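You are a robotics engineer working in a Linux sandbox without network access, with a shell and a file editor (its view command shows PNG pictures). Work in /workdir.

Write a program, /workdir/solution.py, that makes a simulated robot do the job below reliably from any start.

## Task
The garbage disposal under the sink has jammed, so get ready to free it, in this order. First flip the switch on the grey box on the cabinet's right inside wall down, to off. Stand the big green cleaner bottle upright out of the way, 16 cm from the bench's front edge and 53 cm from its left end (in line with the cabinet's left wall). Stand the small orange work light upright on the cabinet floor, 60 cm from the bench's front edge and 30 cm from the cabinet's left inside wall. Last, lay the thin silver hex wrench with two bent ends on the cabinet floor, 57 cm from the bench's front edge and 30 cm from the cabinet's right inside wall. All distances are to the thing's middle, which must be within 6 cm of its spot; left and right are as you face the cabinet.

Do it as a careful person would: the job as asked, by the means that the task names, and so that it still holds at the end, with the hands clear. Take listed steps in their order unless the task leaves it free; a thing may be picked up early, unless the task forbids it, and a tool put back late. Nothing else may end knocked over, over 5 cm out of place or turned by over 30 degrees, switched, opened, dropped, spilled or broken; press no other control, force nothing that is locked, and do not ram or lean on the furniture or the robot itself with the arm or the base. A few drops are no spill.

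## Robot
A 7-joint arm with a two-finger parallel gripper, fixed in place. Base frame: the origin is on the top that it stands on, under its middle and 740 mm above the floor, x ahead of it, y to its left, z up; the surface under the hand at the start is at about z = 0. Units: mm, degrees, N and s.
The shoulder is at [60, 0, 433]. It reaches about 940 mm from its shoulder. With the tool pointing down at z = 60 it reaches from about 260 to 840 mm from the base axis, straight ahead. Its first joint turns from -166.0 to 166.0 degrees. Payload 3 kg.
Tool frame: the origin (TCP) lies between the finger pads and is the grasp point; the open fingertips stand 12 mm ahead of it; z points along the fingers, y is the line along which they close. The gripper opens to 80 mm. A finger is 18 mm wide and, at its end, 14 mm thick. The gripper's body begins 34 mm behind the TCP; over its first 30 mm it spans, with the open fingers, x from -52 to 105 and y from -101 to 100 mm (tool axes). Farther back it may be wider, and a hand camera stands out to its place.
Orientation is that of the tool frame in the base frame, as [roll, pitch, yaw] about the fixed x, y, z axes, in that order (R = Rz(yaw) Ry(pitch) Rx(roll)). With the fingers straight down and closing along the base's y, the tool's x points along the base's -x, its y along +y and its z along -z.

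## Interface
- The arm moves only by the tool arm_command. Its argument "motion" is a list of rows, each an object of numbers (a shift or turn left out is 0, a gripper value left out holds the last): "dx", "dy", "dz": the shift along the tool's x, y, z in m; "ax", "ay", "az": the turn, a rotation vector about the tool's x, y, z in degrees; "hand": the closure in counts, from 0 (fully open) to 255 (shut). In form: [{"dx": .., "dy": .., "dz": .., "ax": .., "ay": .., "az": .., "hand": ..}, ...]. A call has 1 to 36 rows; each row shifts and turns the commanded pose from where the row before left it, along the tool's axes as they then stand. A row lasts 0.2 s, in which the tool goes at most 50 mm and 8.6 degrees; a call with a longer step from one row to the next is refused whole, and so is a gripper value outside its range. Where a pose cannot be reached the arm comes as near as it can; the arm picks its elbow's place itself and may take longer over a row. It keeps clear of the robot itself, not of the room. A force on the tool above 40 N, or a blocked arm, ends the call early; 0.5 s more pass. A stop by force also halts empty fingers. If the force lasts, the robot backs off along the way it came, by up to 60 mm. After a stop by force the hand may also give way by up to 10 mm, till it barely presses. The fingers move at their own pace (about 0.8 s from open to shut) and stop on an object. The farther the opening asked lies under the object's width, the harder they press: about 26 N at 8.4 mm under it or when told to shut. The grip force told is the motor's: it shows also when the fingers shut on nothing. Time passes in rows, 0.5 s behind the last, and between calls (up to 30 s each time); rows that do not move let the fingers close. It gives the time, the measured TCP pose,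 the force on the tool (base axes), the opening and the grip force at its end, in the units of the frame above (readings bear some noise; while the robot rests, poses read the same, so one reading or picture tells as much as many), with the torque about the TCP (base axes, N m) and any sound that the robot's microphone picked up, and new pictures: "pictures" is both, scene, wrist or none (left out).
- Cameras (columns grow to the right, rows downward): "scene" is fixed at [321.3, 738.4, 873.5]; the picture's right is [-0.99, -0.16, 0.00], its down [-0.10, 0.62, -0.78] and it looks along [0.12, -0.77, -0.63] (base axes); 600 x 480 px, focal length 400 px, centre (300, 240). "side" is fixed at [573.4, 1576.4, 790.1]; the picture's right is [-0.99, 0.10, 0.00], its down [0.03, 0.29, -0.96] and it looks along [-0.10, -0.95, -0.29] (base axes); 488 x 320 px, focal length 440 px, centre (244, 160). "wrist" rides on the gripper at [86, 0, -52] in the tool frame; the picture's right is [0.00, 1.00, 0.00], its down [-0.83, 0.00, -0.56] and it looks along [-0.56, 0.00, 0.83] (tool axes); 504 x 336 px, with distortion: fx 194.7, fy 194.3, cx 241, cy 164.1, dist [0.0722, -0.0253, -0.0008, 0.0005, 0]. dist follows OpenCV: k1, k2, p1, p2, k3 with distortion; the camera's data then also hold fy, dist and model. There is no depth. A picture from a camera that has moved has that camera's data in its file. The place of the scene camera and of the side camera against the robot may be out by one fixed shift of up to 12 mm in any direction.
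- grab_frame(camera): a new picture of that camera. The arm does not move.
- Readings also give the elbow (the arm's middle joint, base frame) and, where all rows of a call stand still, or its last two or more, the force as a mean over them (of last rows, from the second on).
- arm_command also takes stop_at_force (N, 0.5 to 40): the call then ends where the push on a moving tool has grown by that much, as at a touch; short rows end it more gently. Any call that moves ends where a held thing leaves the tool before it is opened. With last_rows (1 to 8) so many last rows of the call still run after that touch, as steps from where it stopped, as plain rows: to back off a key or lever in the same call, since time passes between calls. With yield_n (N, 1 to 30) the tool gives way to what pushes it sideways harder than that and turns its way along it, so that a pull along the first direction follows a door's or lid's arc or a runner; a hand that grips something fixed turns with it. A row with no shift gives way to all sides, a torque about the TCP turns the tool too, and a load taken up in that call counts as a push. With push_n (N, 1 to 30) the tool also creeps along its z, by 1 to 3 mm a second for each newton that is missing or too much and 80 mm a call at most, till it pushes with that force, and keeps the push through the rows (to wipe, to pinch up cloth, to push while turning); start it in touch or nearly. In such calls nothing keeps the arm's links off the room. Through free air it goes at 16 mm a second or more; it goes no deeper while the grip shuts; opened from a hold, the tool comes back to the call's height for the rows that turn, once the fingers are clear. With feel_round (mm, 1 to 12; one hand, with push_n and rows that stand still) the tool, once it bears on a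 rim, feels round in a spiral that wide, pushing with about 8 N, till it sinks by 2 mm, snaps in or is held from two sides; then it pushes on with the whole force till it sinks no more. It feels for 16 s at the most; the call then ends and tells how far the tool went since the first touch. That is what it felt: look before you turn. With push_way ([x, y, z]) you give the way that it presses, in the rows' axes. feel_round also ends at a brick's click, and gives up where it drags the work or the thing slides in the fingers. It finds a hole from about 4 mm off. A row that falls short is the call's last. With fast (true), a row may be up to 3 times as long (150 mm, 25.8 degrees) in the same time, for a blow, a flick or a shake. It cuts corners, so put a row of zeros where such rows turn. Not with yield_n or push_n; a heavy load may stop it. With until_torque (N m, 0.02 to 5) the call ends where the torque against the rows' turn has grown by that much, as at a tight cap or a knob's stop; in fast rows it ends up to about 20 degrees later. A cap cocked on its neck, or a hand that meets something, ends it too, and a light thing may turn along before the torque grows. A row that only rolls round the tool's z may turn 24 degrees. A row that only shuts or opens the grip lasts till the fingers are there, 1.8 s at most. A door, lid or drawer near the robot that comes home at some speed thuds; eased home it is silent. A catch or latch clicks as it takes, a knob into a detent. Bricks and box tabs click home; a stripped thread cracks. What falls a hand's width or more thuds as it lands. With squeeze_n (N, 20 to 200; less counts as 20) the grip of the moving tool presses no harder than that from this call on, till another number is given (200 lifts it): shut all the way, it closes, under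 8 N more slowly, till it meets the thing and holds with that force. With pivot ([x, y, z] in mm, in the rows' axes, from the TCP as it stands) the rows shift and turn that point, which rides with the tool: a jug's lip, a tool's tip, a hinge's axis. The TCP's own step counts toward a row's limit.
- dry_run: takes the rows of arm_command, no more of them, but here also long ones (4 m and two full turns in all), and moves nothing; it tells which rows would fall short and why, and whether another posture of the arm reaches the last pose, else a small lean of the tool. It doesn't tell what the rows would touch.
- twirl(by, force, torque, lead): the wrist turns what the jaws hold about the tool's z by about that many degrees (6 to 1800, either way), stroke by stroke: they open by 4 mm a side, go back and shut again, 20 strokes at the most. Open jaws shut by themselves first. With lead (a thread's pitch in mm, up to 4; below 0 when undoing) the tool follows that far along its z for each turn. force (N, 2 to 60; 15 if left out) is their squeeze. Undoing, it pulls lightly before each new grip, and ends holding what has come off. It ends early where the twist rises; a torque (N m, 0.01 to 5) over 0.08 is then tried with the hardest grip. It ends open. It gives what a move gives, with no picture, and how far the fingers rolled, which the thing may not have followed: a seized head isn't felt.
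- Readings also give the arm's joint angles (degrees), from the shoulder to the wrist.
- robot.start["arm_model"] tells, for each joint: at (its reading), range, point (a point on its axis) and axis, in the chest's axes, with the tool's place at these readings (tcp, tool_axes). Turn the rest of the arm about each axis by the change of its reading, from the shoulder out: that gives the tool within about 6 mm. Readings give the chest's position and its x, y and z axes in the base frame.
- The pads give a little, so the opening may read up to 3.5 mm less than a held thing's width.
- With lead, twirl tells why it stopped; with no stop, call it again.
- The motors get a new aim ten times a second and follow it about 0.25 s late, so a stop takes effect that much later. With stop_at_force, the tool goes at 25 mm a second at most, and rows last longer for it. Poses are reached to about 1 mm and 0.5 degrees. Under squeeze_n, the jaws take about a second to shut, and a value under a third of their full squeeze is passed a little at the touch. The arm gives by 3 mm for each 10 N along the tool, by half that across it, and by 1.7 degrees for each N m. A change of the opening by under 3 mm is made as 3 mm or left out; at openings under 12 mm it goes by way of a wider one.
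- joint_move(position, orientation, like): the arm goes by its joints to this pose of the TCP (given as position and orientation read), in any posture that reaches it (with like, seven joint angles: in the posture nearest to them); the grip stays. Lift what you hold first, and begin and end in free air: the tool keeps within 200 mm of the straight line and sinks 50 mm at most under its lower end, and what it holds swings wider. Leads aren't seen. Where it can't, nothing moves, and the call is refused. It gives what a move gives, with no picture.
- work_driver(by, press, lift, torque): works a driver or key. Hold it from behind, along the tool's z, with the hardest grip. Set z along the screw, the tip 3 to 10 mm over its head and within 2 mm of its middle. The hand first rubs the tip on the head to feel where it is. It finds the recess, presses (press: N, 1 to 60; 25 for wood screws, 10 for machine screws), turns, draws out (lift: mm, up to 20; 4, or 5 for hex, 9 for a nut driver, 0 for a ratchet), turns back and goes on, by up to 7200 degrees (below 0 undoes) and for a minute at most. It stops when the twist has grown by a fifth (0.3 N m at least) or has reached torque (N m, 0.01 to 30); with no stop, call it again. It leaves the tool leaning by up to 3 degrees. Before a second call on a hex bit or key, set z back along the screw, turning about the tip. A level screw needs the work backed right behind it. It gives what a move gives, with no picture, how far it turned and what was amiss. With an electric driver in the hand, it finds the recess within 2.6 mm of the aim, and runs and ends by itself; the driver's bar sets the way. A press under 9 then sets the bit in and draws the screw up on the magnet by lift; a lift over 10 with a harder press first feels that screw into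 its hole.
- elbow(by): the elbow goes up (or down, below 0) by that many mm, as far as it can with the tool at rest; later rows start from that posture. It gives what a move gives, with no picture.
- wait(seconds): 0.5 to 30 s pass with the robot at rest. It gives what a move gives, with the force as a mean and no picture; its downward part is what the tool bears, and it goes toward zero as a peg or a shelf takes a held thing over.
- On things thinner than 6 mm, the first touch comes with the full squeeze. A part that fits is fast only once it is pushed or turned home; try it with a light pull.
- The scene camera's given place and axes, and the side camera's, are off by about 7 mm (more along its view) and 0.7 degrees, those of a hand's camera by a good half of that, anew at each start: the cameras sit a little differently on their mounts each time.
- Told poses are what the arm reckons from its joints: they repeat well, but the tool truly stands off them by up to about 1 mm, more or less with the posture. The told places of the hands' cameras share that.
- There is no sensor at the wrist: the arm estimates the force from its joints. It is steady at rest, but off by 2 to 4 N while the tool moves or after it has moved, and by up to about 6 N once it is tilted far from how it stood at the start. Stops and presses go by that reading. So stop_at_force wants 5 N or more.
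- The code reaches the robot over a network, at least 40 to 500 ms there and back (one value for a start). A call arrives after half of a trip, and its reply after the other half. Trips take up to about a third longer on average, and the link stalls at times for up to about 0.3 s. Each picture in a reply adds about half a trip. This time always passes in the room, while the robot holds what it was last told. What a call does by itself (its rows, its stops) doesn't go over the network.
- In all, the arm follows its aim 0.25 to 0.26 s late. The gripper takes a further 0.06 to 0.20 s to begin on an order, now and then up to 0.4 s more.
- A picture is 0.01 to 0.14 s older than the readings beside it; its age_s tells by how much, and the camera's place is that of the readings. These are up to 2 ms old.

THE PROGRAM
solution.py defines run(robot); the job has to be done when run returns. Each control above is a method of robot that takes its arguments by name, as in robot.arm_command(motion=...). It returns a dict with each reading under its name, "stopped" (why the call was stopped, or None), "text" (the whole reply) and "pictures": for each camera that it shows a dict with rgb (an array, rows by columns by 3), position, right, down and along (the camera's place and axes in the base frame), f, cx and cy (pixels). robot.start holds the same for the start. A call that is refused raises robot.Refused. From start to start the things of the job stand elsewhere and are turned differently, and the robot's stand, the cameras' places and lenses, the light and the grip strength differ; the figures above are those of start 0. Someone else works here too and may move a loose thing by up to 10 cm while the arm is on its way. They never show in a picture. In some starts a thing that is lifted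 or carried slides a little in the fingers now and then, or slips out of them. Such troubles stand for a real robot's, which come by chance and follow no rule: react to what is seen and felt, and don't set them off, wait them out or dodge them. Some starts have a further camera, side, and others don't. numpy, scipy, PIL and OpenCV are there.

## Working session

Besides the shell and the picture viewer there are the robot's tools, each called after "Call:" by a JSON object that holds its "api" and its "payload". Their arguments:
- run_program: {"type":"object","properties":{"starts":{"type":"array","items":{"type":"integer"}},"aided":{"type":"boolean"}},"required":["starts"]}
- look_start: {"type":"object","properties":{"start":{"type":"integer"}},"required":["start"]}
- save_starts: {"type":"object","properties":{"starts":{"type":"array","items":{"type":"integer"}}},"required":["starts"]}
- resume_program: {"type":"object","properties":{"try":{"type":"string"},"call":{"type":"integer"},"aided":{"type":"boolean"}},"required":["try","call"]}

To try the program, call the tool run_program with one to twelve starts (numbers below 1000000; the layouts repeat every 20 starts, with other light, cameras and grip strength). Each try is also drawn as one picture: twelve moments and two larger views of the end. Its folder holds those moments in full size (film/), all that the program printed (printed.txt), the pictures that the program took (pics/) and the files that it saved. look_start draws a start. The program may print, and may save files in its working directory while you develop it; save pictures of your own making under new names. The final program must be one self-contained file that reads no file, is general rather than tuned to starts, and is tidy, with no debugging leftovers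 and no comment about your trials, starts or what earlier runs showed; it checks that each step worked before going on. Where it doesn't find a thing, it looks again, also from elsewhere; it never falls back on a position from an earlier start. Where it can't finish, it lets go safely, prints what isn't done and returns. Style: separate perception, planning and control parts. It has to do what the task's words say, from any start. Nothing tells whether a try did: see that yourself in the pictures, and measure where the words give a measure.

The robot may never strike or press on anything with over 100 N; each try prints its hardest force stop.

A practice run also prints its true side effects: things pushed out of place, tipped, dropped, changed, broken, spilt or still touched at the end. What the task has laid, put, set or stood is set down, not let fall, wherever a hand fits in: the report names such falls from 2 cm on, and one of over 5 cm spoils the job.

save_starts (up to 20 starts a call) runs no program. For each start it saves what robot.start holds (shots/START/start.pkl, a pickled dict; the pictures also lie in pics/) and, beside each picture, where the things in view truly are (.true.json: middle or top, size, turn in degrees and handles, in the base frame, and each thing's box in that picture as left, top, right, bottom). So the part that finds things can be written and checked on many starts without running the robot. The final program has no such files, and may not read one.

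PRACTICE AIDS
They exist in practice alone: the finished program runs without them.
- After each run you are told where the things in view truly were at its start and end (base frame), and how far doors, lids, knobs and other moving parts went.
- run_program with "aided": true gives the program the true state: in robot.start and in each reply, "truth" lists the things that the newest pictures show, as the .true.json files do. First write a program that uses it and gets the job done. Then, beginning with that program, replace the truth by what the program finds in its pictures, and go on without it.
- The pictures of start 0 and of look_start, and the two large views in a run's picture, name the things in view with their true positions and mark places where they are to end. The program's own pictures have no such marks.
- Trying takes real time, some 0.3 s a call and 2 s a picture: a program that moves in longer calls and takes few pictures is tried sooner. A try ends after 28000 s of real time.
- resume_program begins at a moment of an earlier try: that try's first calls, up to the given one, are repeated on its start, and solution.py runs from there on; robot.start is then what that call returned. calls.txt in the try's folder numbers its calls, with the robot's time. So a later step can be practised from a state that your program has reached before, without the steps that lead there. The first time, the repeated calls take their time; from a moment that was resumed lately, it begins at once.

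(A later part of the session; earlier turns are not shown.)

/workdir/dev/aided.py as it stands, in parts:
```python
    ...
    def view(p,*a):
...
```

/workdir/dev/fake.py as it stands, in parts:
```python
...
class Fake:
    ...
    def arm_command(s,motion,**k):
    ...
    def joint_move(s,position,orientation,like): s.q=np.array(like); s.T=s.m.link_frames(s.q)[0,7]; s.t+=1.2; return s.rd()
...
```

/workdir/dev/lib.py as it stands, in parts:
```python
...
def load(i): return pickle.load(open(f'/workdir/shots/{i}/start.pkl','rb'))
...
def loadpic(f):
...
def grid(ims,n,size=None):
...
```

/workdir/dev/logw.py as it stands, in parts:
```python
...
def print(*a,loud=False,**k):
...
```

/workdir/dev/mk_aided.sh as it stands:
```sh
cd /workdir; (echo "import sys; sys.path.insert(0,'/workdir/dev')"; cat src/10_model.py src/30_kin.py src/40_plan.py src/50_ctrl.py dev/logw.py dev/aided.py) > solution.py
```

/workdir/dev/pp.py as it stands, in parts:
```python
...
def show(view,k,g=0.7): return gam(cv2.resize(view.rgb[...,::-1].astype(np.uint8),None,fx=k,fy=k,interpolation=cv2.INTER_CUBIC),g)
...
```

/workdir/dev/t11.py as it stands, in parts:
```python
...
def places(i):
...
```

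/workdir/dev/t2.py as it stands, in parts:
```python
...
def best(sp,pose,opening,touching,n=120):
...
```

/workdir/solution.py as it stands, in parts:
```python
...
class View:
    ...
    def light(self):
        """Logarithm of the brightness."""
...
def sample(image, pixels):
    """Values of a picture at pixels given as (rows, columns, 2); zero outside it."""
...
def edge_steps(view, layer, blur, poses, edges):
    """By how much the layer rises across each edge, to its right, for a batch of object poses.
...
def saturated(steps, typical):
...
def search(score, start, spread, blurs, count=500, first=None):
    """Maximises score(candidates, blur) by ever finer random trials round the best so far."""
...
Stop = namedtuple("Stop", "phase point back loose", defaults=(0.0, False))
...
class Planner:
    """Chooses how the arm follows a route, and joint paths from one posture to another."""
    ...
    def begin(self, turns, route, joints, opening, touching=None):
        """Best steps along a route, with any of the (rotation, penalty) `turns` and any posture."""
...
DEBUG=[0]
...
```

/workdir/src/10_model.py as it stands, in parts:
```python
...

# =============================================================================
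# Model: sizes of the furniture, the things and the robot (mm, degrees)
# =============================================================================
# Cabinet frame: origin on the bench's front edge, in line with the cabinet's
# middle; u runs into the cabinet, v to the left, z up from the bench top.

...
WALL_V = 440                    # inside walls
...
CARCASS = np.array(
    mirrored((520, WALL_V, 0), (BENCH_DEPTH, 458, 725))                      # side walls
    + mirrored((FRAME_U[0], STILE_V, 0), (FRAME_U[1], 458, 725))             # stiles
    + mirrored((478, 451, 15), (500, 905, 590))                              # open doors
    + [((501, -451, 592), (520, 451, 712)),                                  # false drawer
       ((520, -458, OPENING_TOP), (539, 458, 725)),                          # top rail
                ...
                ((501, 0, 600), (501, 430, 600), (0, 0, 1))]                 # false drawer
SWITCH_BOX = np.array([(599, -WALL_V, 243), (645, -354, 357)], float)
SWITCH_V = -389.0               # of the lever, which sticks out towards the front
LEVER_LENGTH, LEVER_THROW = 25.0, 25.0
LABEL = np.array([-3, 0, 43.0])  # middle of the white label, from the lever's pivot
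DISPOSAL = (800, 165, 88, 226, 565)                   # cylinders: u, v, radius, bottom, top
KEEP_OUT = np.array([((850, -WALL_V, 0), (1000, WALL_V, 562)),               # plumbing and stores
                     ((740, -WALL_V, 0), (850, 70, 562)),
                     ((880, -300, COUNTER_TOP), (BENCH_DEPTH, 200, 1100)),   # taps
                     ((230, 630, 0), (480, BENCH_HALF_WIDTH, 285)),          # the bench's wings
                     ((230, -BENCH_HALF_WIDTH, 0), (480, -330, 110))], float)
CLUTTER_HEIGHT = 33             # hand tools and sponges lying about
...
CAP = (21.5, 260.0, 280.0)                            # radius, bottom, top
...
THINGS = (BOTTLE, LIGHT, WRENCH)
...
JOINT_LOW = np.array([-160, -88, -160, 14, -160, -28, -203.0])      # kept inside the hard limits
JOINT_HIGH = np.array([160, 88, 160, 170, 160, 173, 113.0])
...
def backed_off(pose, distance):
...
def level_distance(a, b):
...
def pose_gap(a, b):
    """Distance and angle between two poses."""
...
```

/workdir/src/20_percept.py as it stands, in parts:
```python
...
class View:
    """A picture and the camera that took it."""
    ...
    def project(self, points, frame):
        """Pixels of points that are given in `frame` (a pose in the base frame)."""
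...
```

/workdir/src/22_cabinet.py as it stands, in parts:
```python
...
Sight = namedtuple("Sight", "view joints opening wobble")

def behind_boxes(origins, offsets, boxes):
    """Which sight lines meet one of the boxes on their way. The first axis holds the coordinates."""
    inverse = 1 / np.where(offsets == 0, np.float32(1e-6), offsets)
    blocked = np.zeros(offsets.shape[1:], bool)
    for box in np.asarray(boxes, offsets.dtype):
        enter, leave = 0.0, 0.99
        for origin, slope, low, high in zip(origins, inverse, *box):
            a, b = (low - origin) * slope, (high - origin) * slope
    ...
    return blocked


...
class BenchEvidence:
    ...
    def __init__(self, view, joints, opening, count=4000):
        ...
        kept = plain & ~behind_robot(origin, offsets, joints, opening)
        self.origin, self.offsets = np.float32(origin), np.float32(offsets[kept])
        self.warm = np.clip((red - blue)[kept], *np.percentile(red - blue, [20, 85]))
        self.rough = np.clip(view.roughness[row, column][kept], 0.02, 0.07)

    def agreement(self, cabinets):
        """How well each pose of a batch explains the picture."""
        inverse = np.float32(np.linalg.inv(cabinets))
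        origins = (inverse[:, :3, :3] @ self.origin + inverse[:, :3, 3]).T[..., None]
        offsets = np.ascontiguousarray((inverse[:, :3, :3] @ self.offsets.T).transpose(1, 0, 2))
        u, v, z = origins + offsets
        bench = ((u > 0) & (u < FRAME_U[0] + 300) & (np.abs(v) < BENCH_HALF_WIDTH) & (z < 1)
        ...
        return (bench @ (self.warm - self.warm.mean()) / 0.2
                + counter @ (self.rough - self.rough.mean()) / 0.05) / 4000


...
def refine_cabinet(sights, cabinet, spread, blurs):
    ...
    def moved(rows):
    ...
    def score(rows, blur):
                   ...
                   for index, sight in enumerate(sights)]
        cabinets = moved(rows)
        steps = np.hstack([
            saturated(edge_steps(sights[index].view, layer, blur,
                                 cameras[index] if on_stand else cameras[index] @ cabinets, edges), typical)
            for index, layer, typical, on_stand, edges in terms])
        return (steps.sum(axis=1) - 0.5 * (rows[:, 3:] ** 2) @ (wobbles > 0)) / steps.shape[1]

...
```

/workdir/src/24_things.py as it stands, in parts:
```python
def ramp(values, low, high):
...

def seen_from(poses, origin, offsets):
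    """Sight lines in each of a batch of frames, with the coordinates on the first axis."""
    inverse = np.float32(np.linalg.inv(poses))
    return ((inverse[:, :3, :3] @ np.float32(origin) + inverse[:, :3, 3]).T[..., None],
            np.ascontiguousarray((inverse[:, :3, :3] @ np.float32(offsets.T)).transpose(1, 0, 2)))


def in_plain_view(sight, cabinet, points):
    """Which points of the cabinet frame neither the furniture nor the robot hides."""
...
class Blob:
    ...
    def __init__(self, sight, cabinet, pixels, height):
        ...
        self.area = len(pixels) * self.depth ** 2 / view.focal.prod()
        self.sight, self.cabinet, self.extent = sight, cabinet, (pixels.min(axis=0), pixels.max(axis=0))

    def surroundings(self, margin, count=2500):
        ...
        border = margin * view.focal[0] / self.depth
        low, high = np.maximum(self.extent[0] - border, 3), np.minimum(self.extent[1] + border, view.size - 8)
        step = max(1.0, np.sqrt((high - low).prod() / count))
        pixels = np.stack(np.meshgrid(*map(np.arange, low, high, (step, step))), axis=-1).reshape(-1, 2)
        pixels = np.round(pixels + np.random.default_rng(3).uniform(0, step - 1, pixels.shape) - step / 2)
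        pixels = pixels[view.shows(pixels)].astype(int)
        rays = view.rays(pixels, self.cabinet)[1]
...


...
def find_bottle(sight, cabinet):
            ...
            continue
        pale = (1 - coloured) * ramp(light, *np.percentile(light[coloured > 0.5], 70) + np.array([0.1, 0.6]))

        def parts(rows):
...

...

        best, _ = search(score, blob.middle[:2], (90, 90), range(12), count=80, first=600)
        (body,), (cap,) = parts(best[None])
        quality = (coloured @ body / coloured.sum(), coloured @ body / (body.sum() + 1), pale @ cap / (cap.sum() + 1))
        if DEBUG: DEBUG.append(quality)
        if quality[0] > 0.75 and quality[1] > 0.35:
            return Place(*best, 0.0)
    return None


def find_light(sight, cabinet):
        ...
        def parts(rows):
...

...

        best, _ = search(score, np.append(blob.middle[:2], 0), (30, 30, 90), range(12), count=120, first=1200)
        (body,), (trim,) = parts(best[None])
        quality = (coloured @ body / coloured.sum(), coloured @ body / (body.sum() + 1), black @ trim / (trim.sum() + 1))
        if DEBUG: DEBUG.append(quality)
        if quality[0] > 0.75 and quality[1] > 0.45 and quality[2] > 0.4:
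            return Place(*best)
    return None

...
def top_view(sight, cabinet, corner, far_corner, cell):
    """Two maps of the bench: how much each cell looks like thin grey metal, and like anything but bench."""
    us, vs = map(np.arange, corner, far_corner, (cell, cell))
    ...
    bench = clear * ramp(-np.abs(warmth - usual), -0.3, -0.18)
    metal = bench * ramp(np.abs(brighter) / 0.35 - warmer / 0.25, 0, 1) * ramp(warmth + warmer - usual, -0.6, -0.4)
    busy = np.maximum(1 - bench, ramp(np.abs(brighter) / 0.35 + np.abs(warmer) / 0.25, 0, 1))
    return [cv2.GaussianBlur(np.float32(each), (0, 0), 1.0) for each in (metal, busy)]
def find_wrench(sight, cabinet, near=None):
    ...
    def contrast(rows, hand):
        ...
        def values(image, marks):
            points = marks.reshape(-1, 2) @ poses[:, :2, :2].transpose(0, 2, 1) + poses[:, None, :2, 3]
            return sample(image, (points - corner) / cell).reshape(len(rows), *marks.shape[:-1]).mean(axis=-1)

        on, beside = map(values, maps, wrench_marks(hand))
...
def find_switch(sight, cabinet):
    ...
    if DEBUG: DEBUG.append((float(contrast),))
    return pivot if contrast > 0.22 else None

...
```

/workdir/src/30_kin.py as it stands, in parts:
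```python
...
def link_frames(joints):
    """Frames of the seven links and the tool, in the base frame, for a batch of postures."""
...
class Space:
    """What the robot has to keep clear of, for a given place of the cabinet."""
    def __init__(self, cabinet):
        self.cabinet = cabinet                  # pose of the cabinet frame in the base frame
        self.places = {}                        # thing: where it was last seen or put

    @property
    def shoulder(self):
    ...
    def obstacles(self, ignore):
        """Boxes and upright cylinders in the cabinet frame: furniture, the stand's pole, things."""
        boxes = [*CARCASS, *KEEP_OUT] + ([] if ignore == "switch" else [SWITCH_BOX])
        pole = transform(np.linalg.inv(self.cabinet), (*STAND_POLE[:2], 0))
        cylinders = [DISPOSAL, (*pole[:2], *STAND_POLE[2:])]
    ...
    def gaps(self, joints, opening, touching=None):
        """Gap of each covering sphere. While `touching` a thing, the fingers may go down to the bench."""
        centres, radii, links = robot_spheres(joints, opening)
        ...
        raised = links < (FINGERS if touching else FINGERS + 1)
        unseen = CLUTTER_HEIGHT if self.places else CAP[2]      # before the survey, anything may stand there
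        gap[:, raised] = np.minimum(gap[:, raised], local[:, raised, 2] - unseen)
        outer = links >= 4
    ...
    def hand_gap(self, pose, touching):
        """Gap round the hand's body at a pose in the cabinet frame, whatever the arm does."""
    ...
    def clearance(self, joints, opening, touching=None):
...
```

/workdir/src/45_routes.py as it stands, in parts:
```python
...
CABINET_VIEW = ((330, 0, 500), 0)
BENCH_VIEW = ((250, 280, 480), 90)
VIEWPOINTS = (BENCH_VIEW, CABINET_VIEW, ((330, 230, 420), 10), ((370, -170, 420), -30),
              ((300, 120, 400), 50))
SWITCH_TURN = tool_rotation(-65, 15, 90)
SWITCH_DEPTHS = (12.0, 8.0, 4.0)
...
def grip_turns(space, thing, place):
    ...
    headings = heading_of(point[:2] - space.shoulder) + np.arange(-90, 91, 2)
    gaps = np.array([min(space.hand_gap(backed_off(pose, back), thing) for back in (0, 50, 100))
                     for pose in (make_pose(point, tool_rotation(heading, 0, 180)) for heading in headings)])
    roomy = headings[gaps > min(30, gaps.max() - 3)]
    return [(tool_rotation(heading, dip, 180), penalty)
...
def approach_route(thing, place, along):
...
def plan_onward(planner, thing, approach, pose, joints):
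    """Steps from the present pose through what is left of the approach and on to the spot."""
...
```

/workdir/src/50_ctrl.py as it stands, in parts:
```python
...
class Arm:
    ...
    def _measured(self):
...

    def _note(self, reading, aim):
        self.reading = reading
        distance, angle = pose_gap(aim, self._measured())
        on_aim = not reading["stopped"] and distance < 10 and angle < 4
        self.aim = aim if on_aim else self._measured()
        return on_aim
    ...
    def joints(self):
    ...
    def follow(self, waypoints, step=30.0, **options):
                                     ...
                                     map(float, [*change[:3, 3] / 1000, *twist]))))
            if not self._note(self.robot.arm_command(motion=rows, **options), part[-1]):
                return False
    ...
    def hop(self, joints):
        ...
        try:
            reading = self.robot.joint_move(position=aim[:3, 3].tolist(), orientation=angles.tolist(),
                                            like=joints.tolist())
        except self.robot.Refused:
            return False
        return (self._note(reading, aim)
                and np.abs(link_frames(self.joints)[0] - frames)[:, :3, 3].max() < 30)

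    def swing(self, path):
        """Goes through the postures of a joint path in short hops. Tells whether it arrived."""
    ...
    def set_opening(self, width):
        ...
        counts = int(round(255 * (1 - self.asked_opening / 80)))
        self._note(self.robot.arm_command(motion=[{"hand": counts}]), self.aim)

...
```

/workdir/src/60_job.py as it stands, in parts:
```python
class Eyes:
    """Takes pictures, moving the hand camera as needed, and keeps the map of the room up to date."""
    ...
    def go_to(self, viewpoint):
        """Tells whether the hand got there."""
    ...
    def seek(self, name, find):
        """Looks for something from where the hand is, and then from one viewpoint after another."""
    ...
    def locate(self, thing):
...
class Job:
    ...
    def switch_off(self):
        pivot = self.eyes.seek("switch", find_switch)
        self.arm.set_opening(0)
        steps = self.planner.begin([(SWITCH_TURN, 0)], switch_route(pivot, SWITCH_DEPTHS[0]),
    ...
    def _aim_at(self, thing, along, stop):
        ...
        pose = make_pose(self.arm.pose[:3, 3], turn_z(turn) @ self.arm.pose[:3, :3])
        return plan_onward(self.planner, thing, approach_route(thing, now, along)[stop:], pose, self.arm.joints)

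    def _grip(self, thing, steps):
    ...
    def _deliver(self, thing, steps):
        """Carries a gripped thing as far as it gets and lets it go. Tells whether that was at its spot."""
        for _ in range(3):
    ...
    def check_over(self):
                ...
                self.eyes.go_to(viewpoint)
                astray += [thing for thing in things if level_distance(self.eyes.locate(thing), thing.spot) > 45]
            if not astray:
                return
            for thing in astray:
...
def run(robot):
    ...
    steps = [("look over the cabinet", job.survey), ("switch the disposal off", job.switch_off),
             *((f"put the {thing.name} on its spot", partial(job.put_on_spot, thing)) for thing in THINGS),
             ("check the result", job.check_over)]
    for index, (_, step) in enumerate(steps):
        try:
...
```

```bash
cd /workdir/dev; export OMP_NUM_THREADS=1; cat > t19.py <<'E'
from pp import *
import pickle
ims=[]
for d,ks in (('016_start119',(4,6)),('016_start113',(4,6))):
    d='/workdir/runs/'+d
    R=pickle.load(open(d+'/rec.pkl','rb')); F=[f for f in sorted(glob.glob(d+'/pics/*_wrist.png')) if not f.endswith('000_wrist.png')]
    for k in ks:
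        r=R[k]; v=View(loadpic(F[k]),R[-1]['mount']); im=show(v,1.4); s=Sight(v,r['joints'],r['opening'],0)
        p=np.array([(599,-389,300.)]); print(r['joints'].round(),in_plain_view(s,R[-1]['cabinet'],p))
        px=v.project(p+LABEL,R[-1]['cabinet'])[0]*1.4; cv2.circle(im,tuple(px.astype(int)),22,(0,255,0),1); ims.append(im)
cv2.imwrite('/tmp/v.png',grid(ims,2))
E
python t19.py
```

```text
[  1. -78. -15. 160. -15.  98.  40.] [ True]
[ 19. -40.  10. 148.   6.  72. -20.] [ True]/workdir/dev/t19.py:10: RuntimeWarning: invalid value encountered in cast
  px=v.project(p+LABEL,R[-1]['cabinet'])[0]*1.4; cv2.circle(im,tuple(px.astype(int)),22,(0,255,0),1); ims.append(im)
Traceback (most recent call last):
  File "/workdir/dev/t19.py", line 10, in <module>
    px=v.project(p+LABEL,R[-1]['cabinet'])[0]*1.4; cv2.circle(im,tuple(px.astype(int)),22,(0,255,0),1); ims.append(im)
                                                   ~~~~~~~~~~^^^^^^^^^^^^^^^^^^^^^^^^^^^^^^^^^^^^^^^^^
cv2.error: OpenCV(4.12.0) :-1: error: (-5:Bad argument) in function 'circle'
> Overload resolution failed:
>  - Can't parse 'center'. Sequence item with index 0 has a wrong type
>  - Can't parse 'center'. Sequence item with index 0 has a wrong type
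```

View /tmp/v.png

```text
The path /tmp/v.png does not exist. Please provide a valid path.
```

```bash
cd /workdir/dev; export OMP_NUM_THREADS=1; sed -i 's/(4,6)/(4,7)/g' t19.py; python t19.py; grep -n "find_\|path\|refine" ../runs/016_start119/log.txt | head -16
```

```text
[  1. -78. -15. 160. -15.  98.  40.] [ True]
[ -4. -80. -13. 160. -13.  99.  37.] [ True]
[  1. -79. -15. 160. -14.  98.  41.] [ True]
[  1. -79. -15. 160. -15.  99.  41.] [ True]
2:   # 0 find_cabinet_roughly  [-1.02, 136.7, 0.0, -44.6]  5.0s
3:   # 0 refine_cabinet  [[-11.8, 149.6, 0.0, -44.5], 0.64]  9.2s
4:   # path (2, -3.0) [17.9, -38.5, 10.1, 146.6, 6.6, 71.5, -21.7] 0.0s
7:   # path (2, 51.0) [3.7, -78.6, -16.4, 159.5, -16.3, 98.3, 42.5] 0.0s
9:   # 7 refine_cabinet  [[-20.7, 153.4, 0.0, -45.1], 0.46]  13.5s
10:   # 8 find_thing cleaner bottle [715.0, 355.3, 0.0] [[1.0, 0.71, 0.98]] 0.8s
11:   # 9 find_thing work light [440.5, 186.2, -3.5] [[0.93, 0.62, 0.75]] 1.2s
12:   # 10 find_thing hex wrench [386.8, 65.7, 101.6] [[0.67]] 5.8s
13:   # 11 find_switch  None [[0.21]] 0.5s
14:   # path (2, 51.0) [18.8, -40.0, 9.9, 147.6, 6.7, 72.1, -20.6] 0.0s
15:   # 14 find_switch  None [[-1.0]] 0.4s
16:   # path (2, 44.0) [-1.4, -79.9, -13.9, 160.3, -13.8, 99.1, 39.0] 0.0s
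17:   # 17 find_switch  [603.0, -389.0, 296.0] [[0.58]] 1.2s
19:   # path (4, 32.0) [-29.6, -11.8, -40.3, 159.8, -130.0, 59.5, -118.1] 1.4s
29:   # path (3, 43.0) [72.6, 57.5, -67.2, 137.8, -152.9, 50.8, 39.7] 0.1s
30:   # 37 find_thing cleaner bottle [724.6, 362.5, 0.0] [[1.0, 0.63, 0.99]] 0.8s
```

View /tmp/v.png

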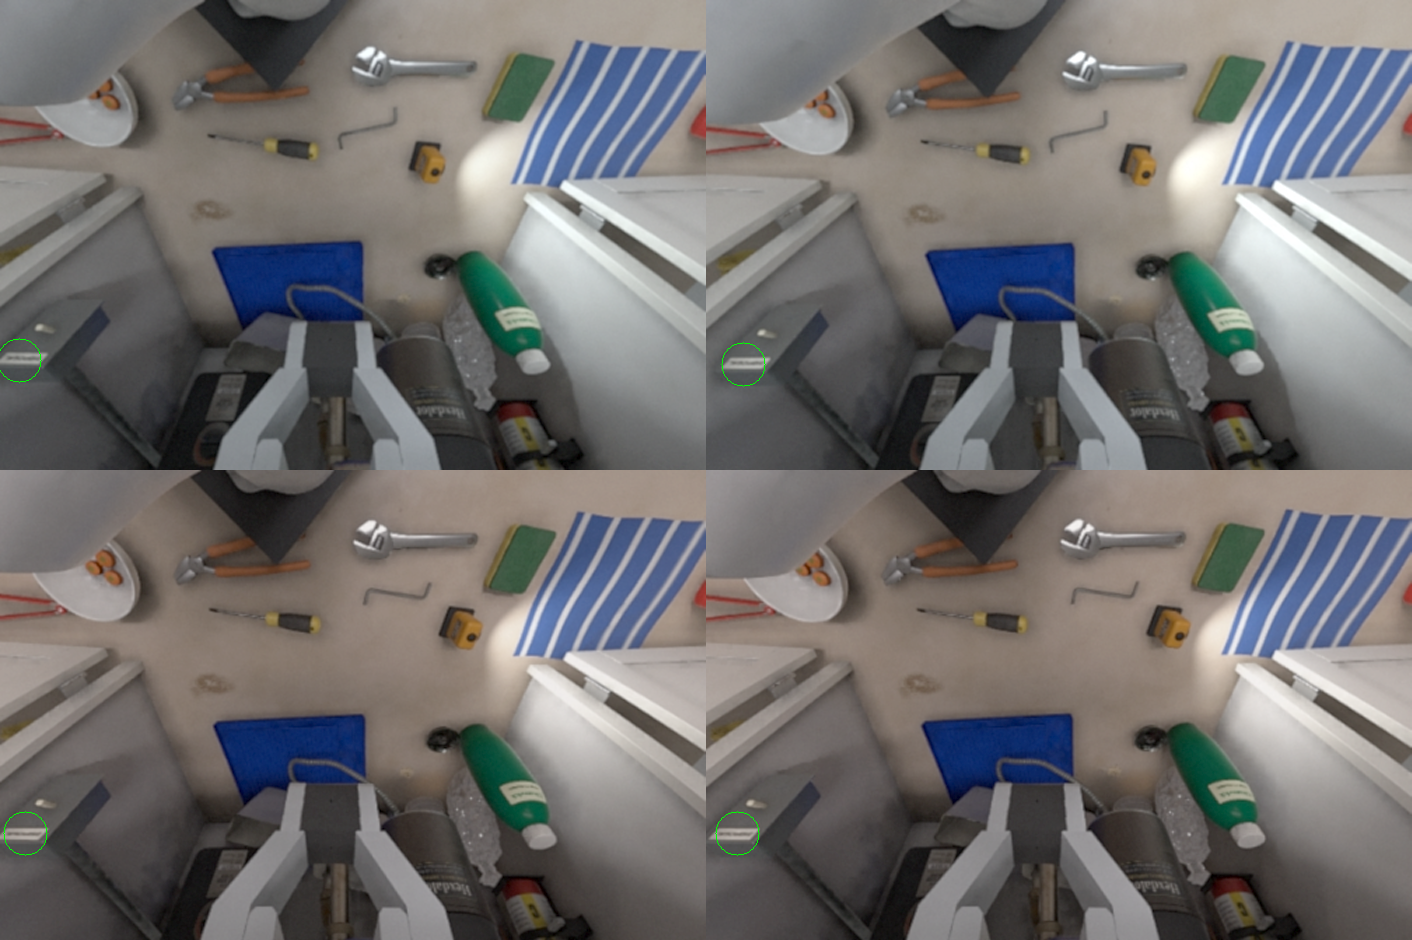

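```bash
cd /workdir; export OMP_NUM_THREADS=1; cp -r src /workdir/dev/src_bak4; python - <<'E'
def sub(p,*pairs):
    s=open(p).read()
    for a,b in pairs:
        assert s.count(a)==1,(p,a,s.count(a))
        s=s.replace(a,b)
    open(p,'w').write(s)

sub('src/10_model.py',
("SWITCH_BOX = np.array([(599, -WALL_V, 243), (645, -354, 357)], float)\nSWITCH_V = -389.0               # of the lever, which sticks out towards the front\n",
 "SWITCH_V = -389.0               # of the lever, which sticks out towards the front\nSWITCH_BOX = np.array([(-3, -51, -60), (50, 35, 60.0)])     # from the lever's pivot\n"),
("LABEL = np.array([-3, 0, 43.0])  # middle of the white label, from the lever's pivot\nDISPOSAL = (800, 165, 88, 226, 565)                   # cylinders: u, v, radius, bottom, top\n",
 "LABEL = np.array([-3, 0, 43.0])                             # its middle, from the lever's pivot\nDISPOSAL = (800, 165, 88, 226, 565)                         # cylinders: u, v, radius, bottom, top\n"),
)

sub('src/30_kin.py',
("        self.places = {}                        # thing: where it was last seen or put\n",
 "        self.places = {}                        # thing: where it was last seen or put\n"
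 "        self.switch = None                      # pivot of the switch's lever, once it has been seen\n"),
("        boxes = [*CARCASS, *KEEP_OUT] + ([] if ignore == \"switch\" else [SWITCH_BOX])\n",
 "        boxes = [*CARCASS, *KEEP_OUT]\n"
 "        if self.switch is not None and ignore != \"switch\":\n"
 "            boxes.append(self.switch + SWITCH_BOX)\n"),
('''"""Gap of each covering sphere. While `touching` a thing, the fingers may go down to the bench."""''',
 '''"""Gap of each covering sphere. Fingers that are `touching` a thing may go down to the bench."""'''),
("        unseen = CLUTTER_HEIGHT if self.places else CAP[2]      # before the survey, anything may stand there\n",
 "        unseen = CLUTTER_HEIGHT if self.places else CAP[2]      # the bottle may stand anywhere at first\n"),
)

sub('src/45_routes.py',
("VIEWPOINTS = (BENCH_VIEW, CABINET_VIEW, ((330, 230, 420), 10), ((370, -170, 420), -30),\n              ((300, 120, 400), 50))\n",
 "SWITCH_VIEW = ((345, -30, 490), -25)\n"
 "VIEWPOINTS = (BENCH_VIEW, CABINET_VIEW, ((330, 230, 420), 10), ((370, -170, 420), -30),\n              ((300, 120, 400), 50))\n"),
("""    gaps = np.array([min(space.hand_gap(backed_off(pose, back), thing) for back in (0, 50, 100))
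                     for pose in (make_pose(point, tool_rotation(heading, 0, 180)) for heading in headings)])
""","""    poses = [make_pose(point, tool_rotation(heading, 0, 180)) for heading in headings]
    gaps = np.array([min(space.hand_gap(backed_off(pose, back), thing) for back in (0, 50, 100))
                     for pose in poses])
"""),
)

sub('src/22_cabinet.py',
("""        inverse = np.float32(np.linalg.inv(cabinets))
        origins = (inverse[:, :3, :3] @ self.origin + inverse[:, :3, 3]).T[..., None]
        offsets = np.ascontiguousarray((inverse[:, :3, :3] @ self.offsets.T).transpose(1, 0, 2))
""","""        origins, offsets = seen_from(cabinets, self.origin, self.offsets)
"""),
("""        self.origin, self.offsets = np.float32(origin), np.float32(offsets[kept])
""","""        self.origin, self.offsets, self.count = origin, offsets[kept], count
"""),
("/ 0.05) / 4000","/ 0.05) / self.count"),
("def behind_boxes(origins, offsets, boxes):",'''def seen_from(poses, origin, offsets):
    """Sight lines in each of a batch of frames, with the coordinates on the first axis."""
    inverse = np.float32(np.linalg.inv(poses))
    return ((inverse[:, :3, :3] @ np.float32(origin) + inverse[:, :3, 3]).T[..., None],
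            np.ascontiguousarray((inverse[:, :3, :3] @ np.float32(offsets.T)).transpose(1, 0, 2)))


def behind_boxes(origins, offsets, boxes):'''),
("""        cabinets = moved(rows)
        steps = np.hstack([
            saturated(edge_steps(sights[index].view, layer, blur,
                                 cameras[index] if on_stand else cameras[index] @ cabinets, edges), typical)
            for index, layer, typical, on_stand, edges in terms])
""","""        cabinets, steps = moved(rows), []
        for index, layer, typical, on_stand, edges in terms:
            poses = cameras[index] if on_stand else cameras[index] @ cabinets
            steps.append(saturated(edge_steps(sights[index].view, layer, blur, poses, edges), typical))
        steps = np.hstack(steps)
"""),
)

sub('src/24_things.py',
('''def seen_from(poses, origin, offsets):
    """Sight lines in each of a batch of frames, with the coordinates on the first axis."""
    inverse = np.float32(np.linalg.inv(poses))
    return ((inverse[:, :3, :3] @ np.float32(origin) + inverse[:, :3, 3]).T[..., None],
            np.ascontiguousarray((inverse[:, :3, :3] @ np.float32(offsets.T)).transpose(1, 0, 2)))
''','''def share_of(part, whole):
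    """How much of `whole` is also `part`; both give a weight to each pixel."""
    return part @ np.float32(whole) / (whole.sum() + 1)
'''),
("""        self.sight, self.cabinet, self.extent = sight, cabinet, (pixels.min(axis=0), pixels.max(axis=0))
""","""        self.sight, self.cabinet = sight, cabinet
        self.low, self.high = pixels.min(axis=0), pixels.max(axis=0)
"""),
("""        low, high = np.maximum(self.extent[0] - border, 3), np.minimum(self.extent[1] + border, view.size - 8)
""","""        low, high = np.maximum(self.low - border, 3), np.minimum(self.high + border, view.size - 8)
"""),
("""        pixels = np.round(pixels + np.random.default_rng(3).uniform(0, step - 1, pixels.shape) - step / 2)
""","""        jitter = np.random.default_rng(3).uniform(0, step - 1, pixels.shape) - step / 2
        pixels = np.round(pixels + jitter)
"""),
("""        pale = (1 - coloured) * ramp(light, *np.percentile(light[coloured > 0.5], 70) + np.array([0.1, 0.6]))
""","""        pale = (1 - coloured) * ramp(light - np.percentile(light[coloured > 0.5], 70), 0.1, 0.6)
"""),
("""        (body,), (cap,) = parts(best[None])
        quality = (coloured @ body / coloured.sum(), coloured @ body / (body.sum() + 1), pale @ cap / (cap.sum() + 1))
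        if DEBUG: DEBUG.append(quality)
        if quality[0] > 0.75 and quality[1] > 0.35:
""","""        (body,), _ = parts(best[None])
        if DEBUG: DEBUG.append((share_of(body, coloured), share_of(coloured, body)))
        if share_of(body, coloured) > 0.75 and share_of(coloured, body) > 0.35:
"""),
("""        best, _ = search(score, np.append(blob.middle[:2], 0), (30, 30, 90), range(12), count=120, first=1200)
""","""        best, _ = search(score, blob.middle * (1, 1, 0), (30, 30, 90), range(12), count=120, first=1200)
"""),
("""        quality = (coloured @ body / coloured.sum(), coloured @ body / (body.sum() + 1), black @ trim / (trim.sum() + 1))
        if DEBUG: DEBUG.append(quality)
        if quality[0] > 0.75 and quality[1] > 0.45 and quality[2] > 0.4:
""","""        if DEBUG: DEBUG.append((share_of(body, coloured), share_of(coloured, body), share_of(black, trim)))
        if (share_of(body, coloured) > 0.75 and share_of(coloured, body) > 0.45
                and share_of(black, trim) > 0.4):
"""),
('''    """Two maps of the bench: how much each cell looks like thin grey metal, and like anything but bench."""''',
 '''    """Maps of the bench: how much each cell looks like thin grey metal, and like anything but bench."""'''),
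("""    metal = bench * ramp(np.abs(brighter) / 0.35 - warmer / 0.25, 0, 1) * ramp(warmth + warmer - usual, -0.6, -0.4)
""","""    not_blue = ramp(warmth + warmer - usual, -0.6, -0.4)
    metal = bench * not_blue * ramp(np.abs(brighter) / 0.35 - warmer / 0.25, 0, 1)
"""),
("""            return sample(image, (points - corner) / cell).reshape(len(rows), *marks.shape[:-1]).mean(axis=-1)
""","""            found = sample(image, (points - corner) / cell)
            return found.reshape(len(rows), *marks.shape[:-1]).mean(axis=-1)
"""),
("contrast > 0.22","contrast > 0.28"),
)

sub('src/50_ctrl.py',
('''    def _note(self, reading, aim):
        self.reading = reading
        distance, angle = pose_gap(aim, self._measured())
        on_aim = not reading["stopped"] and distance < 10 and angle < 4
''','''    def _command(self, control, aim, **arguments):
        """Calls one of the robot's controls. Tells whether the tool then stands at `aim`."""
        try:
            self.reading = control(**arguments)
        except self.robot.Refused:
            return False
        distance, angle = pose_gap(aim, self._measured())
        on_aim = not self.reading["stopped"] and distance < 10 and angle < 4
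'''),
("self._note(self.robot.arm_command(motion=rows, **options), part[-1])","self._command(self.robot.arm_command, part[-1], motion=rows, **options)"),
('''        try:
            reading = self.robot.joint_move(position=aim[:3, 3].tolist(), orientation=angles.tolist(),
                                            like=joints.tolist())
        except self.robot.Refused:
            return False
        return (self._note(reading, aim)
                and np.abs(link_frames(self.joints)[0] - frames)[:, :3, 3].max() < 30)
''','''        arrived = self._command(self.robot.joint_move, aim, position=aim[:3, 3].tolist(),
                                orientation=angles.tolist(), like=joints.tolist())
        return arrived and np.abs(link_frames(self.joints)[0] - frames)[:, :3, 3].max() < 30
'''),
('''self._note(self.robot.arm_command(motion=[{"hand": counts}]), self.aim)''','''self._command(self.robot.arm_command, self.aim, motion=[{"hand": counts}])'''),
)

sub('src/60_job.py',
('''        pivot = self.eyes.seek("switch", find_switch)
''','''        self.eyes.go_to(SWITCH_VIEW)
        self.space.switch = pivot = self.eyes.seek("switch", find_switch)
'''),
('''        return plan_onward(self.planner, thing, approach_route(thing, now, along)[stop:], pose, self.arm.joints)
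''','''        approach = approach_route(thing, now, along)[stop:]
        return plan_onward(self.planner, thing, approach, pose, self.arm.joints)
'''),
('''"""Carries a gripped thing as far as it gets and lets it go. Tells whether that was at its spot."""''',
 '''"""Carries a gripped thing as far as it gets and lets it go. Tells if that was at its spot."""'''),
('''                astray += [thing for thing in things if level_distance(self.eyes.locate(thing), thing.spot) > 45]
''','''                astray += [thing for thing in things
                           if level_distance(self.eyes.locate(thing), thing.spot) > 45]
'''),
('''             *((f"put the {thing.name} on its spot", partial(job.put_on_spot, thing)) for thing in THINGS),
''','''             *((f"put the {thing.name} on its spot", partial(job.put_on_spot, thing))
               for thing in THINGS),
'''),
('class Eyes:','''# =============================================================================
# The job
# =============================================================================

class Eyes:'''),
)
E
sh dev/mk.sh; awk 'length>105{print FILENAME": "FNR": "length}' solution.py; python - <<'E'
import ast,re,collections
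s=open('/workdir/solution.py').read(); t=ast.parse(s)
names=collections.Counter(re.findall(r'[A-Za-z_]\w*',s))
for n in ast.walk(t):
    if isinstance(n,(ast.FunctionDef,ast.ClassDef)) and names[n.name]<2: print('unused',n.name)
    if isinstance(n,ast.Name) and isinstance(n.ctx,ast.Store) and names[n.id]<2: print('unused',n.id)
    if isinstance(n,ast.alias) and names[n.asname or n.name]<2: print('unused',n.name)
    if isinstance(n,ast.FunctionDef):
        st={x.id for x in ast.walk(n) if isinstance(x,ast.Name) and isinstance(x.ctx,ast.Store)}|{a.arg for a in n.args.args}
        ld={x.id for x in ast.walk(n) if isinstance(x,ast.Name) and isinstance(x.ctx,ast.Load)}
        if st-ld-{'_','self'}: print(n.name,st-ld-{'_','self'})
E
sh dev/mk.sh dev; cd dev; cat > t20.py <<'E'
from t11 import *
for i in range(20):
    C,P=places(i); sp=Space(C); sp.places=P; pl=Planner(sp); q=np.array(load(i)['joint angles']); out=[]
    for p,h in (BENCH_VIEW,CABINET_VIEW,SWITCH_VIEW,*VIEWPOINTS[2:]):
        st=pl.begin([(tool_rotation(h),0)],[Stop('v',p)],q,0)
        if st: q=st[0].joints
        out.append(st and '%d/%d'%(sp.clearance(q,0)[0],np.minimum(q-JOINT_LOW,JOINT_HIGH-q).min()))
    print(i,sp.shoulder.round(),out)
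E
python t20.py
```

```text
unused run
0 [ 162. -157.] ['80/37', '82/13', '41/11', '81/27', '30/0', '78/8']
1 [ 180. -150.] ['55/36', '74/11', '83/9', '80/25', '23/0', '79/6']
2 [ 162. -108.] ['74/30', '65/11', '45/7', '83/20', '39/0', '79/2']
3 [ 180. -100.] ['34/29', '68/9', '57/7', '78/18', '15/0', '49/1']
4 [ 180. -100.] ['32/29', '68/9', '57/7', '78/18', '15/0', '49/1']
5 [163. -58.] ['65/23', '70/8', '47/5', '59/13', '57/1', '20/0']
6 [163. -58.] ['67/23', '70/8', '47/5', '59/13', '57/1', '20/0']
7 [ 180. -200.] ['83/44', '84/14', '77/12', '84/33', None, '78/12']
8 [ 162. -108.] ['41/30', '65/11', '45/7', '83/20', '39/0', '79/2']
9 [ 180. -150.] ['68/36', '78/11', '82/9', '80/25', '23/0', '79/6']
10 [ 180. -150.] ['64/36', '78/11', '82/9', '80/25', '23/0', '79/6']
11 [ 162. -108.] ['41/30', '65/11', '45/7', '83/20', '39/0', '79/2']
12 [163. -58.] ['51/23', '70/8', '47/5', '59/13', '57/1', '20/0']
13 [163. -58.] ['67/23', '70/8', '47/5', '59/13', '57/1', '20/0']
14 [163. -58.] ['61/23', '70/8', '47/5', '59/13', '57/1', '20/0']
15 [ 180. -100.] ['50/29', '74/9', '57/7', '79/18', '15/0', '49/1']
16 [ 180. -100.] ['49/29', '74/9', '57/7', '79/18', '15/0', '49/1']
17 [163. -58.] ['79/23', '70/8', '47/5', '59/13', '57/1', '20/0']
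18 [ 180. -100.] ['52/28', '74/9', '57/7', '79/18', '15/0', '49/1']
19 [163. -58.] ['51/23', '70/8', '47/5', '59/13', '57/1', '20/0']
```

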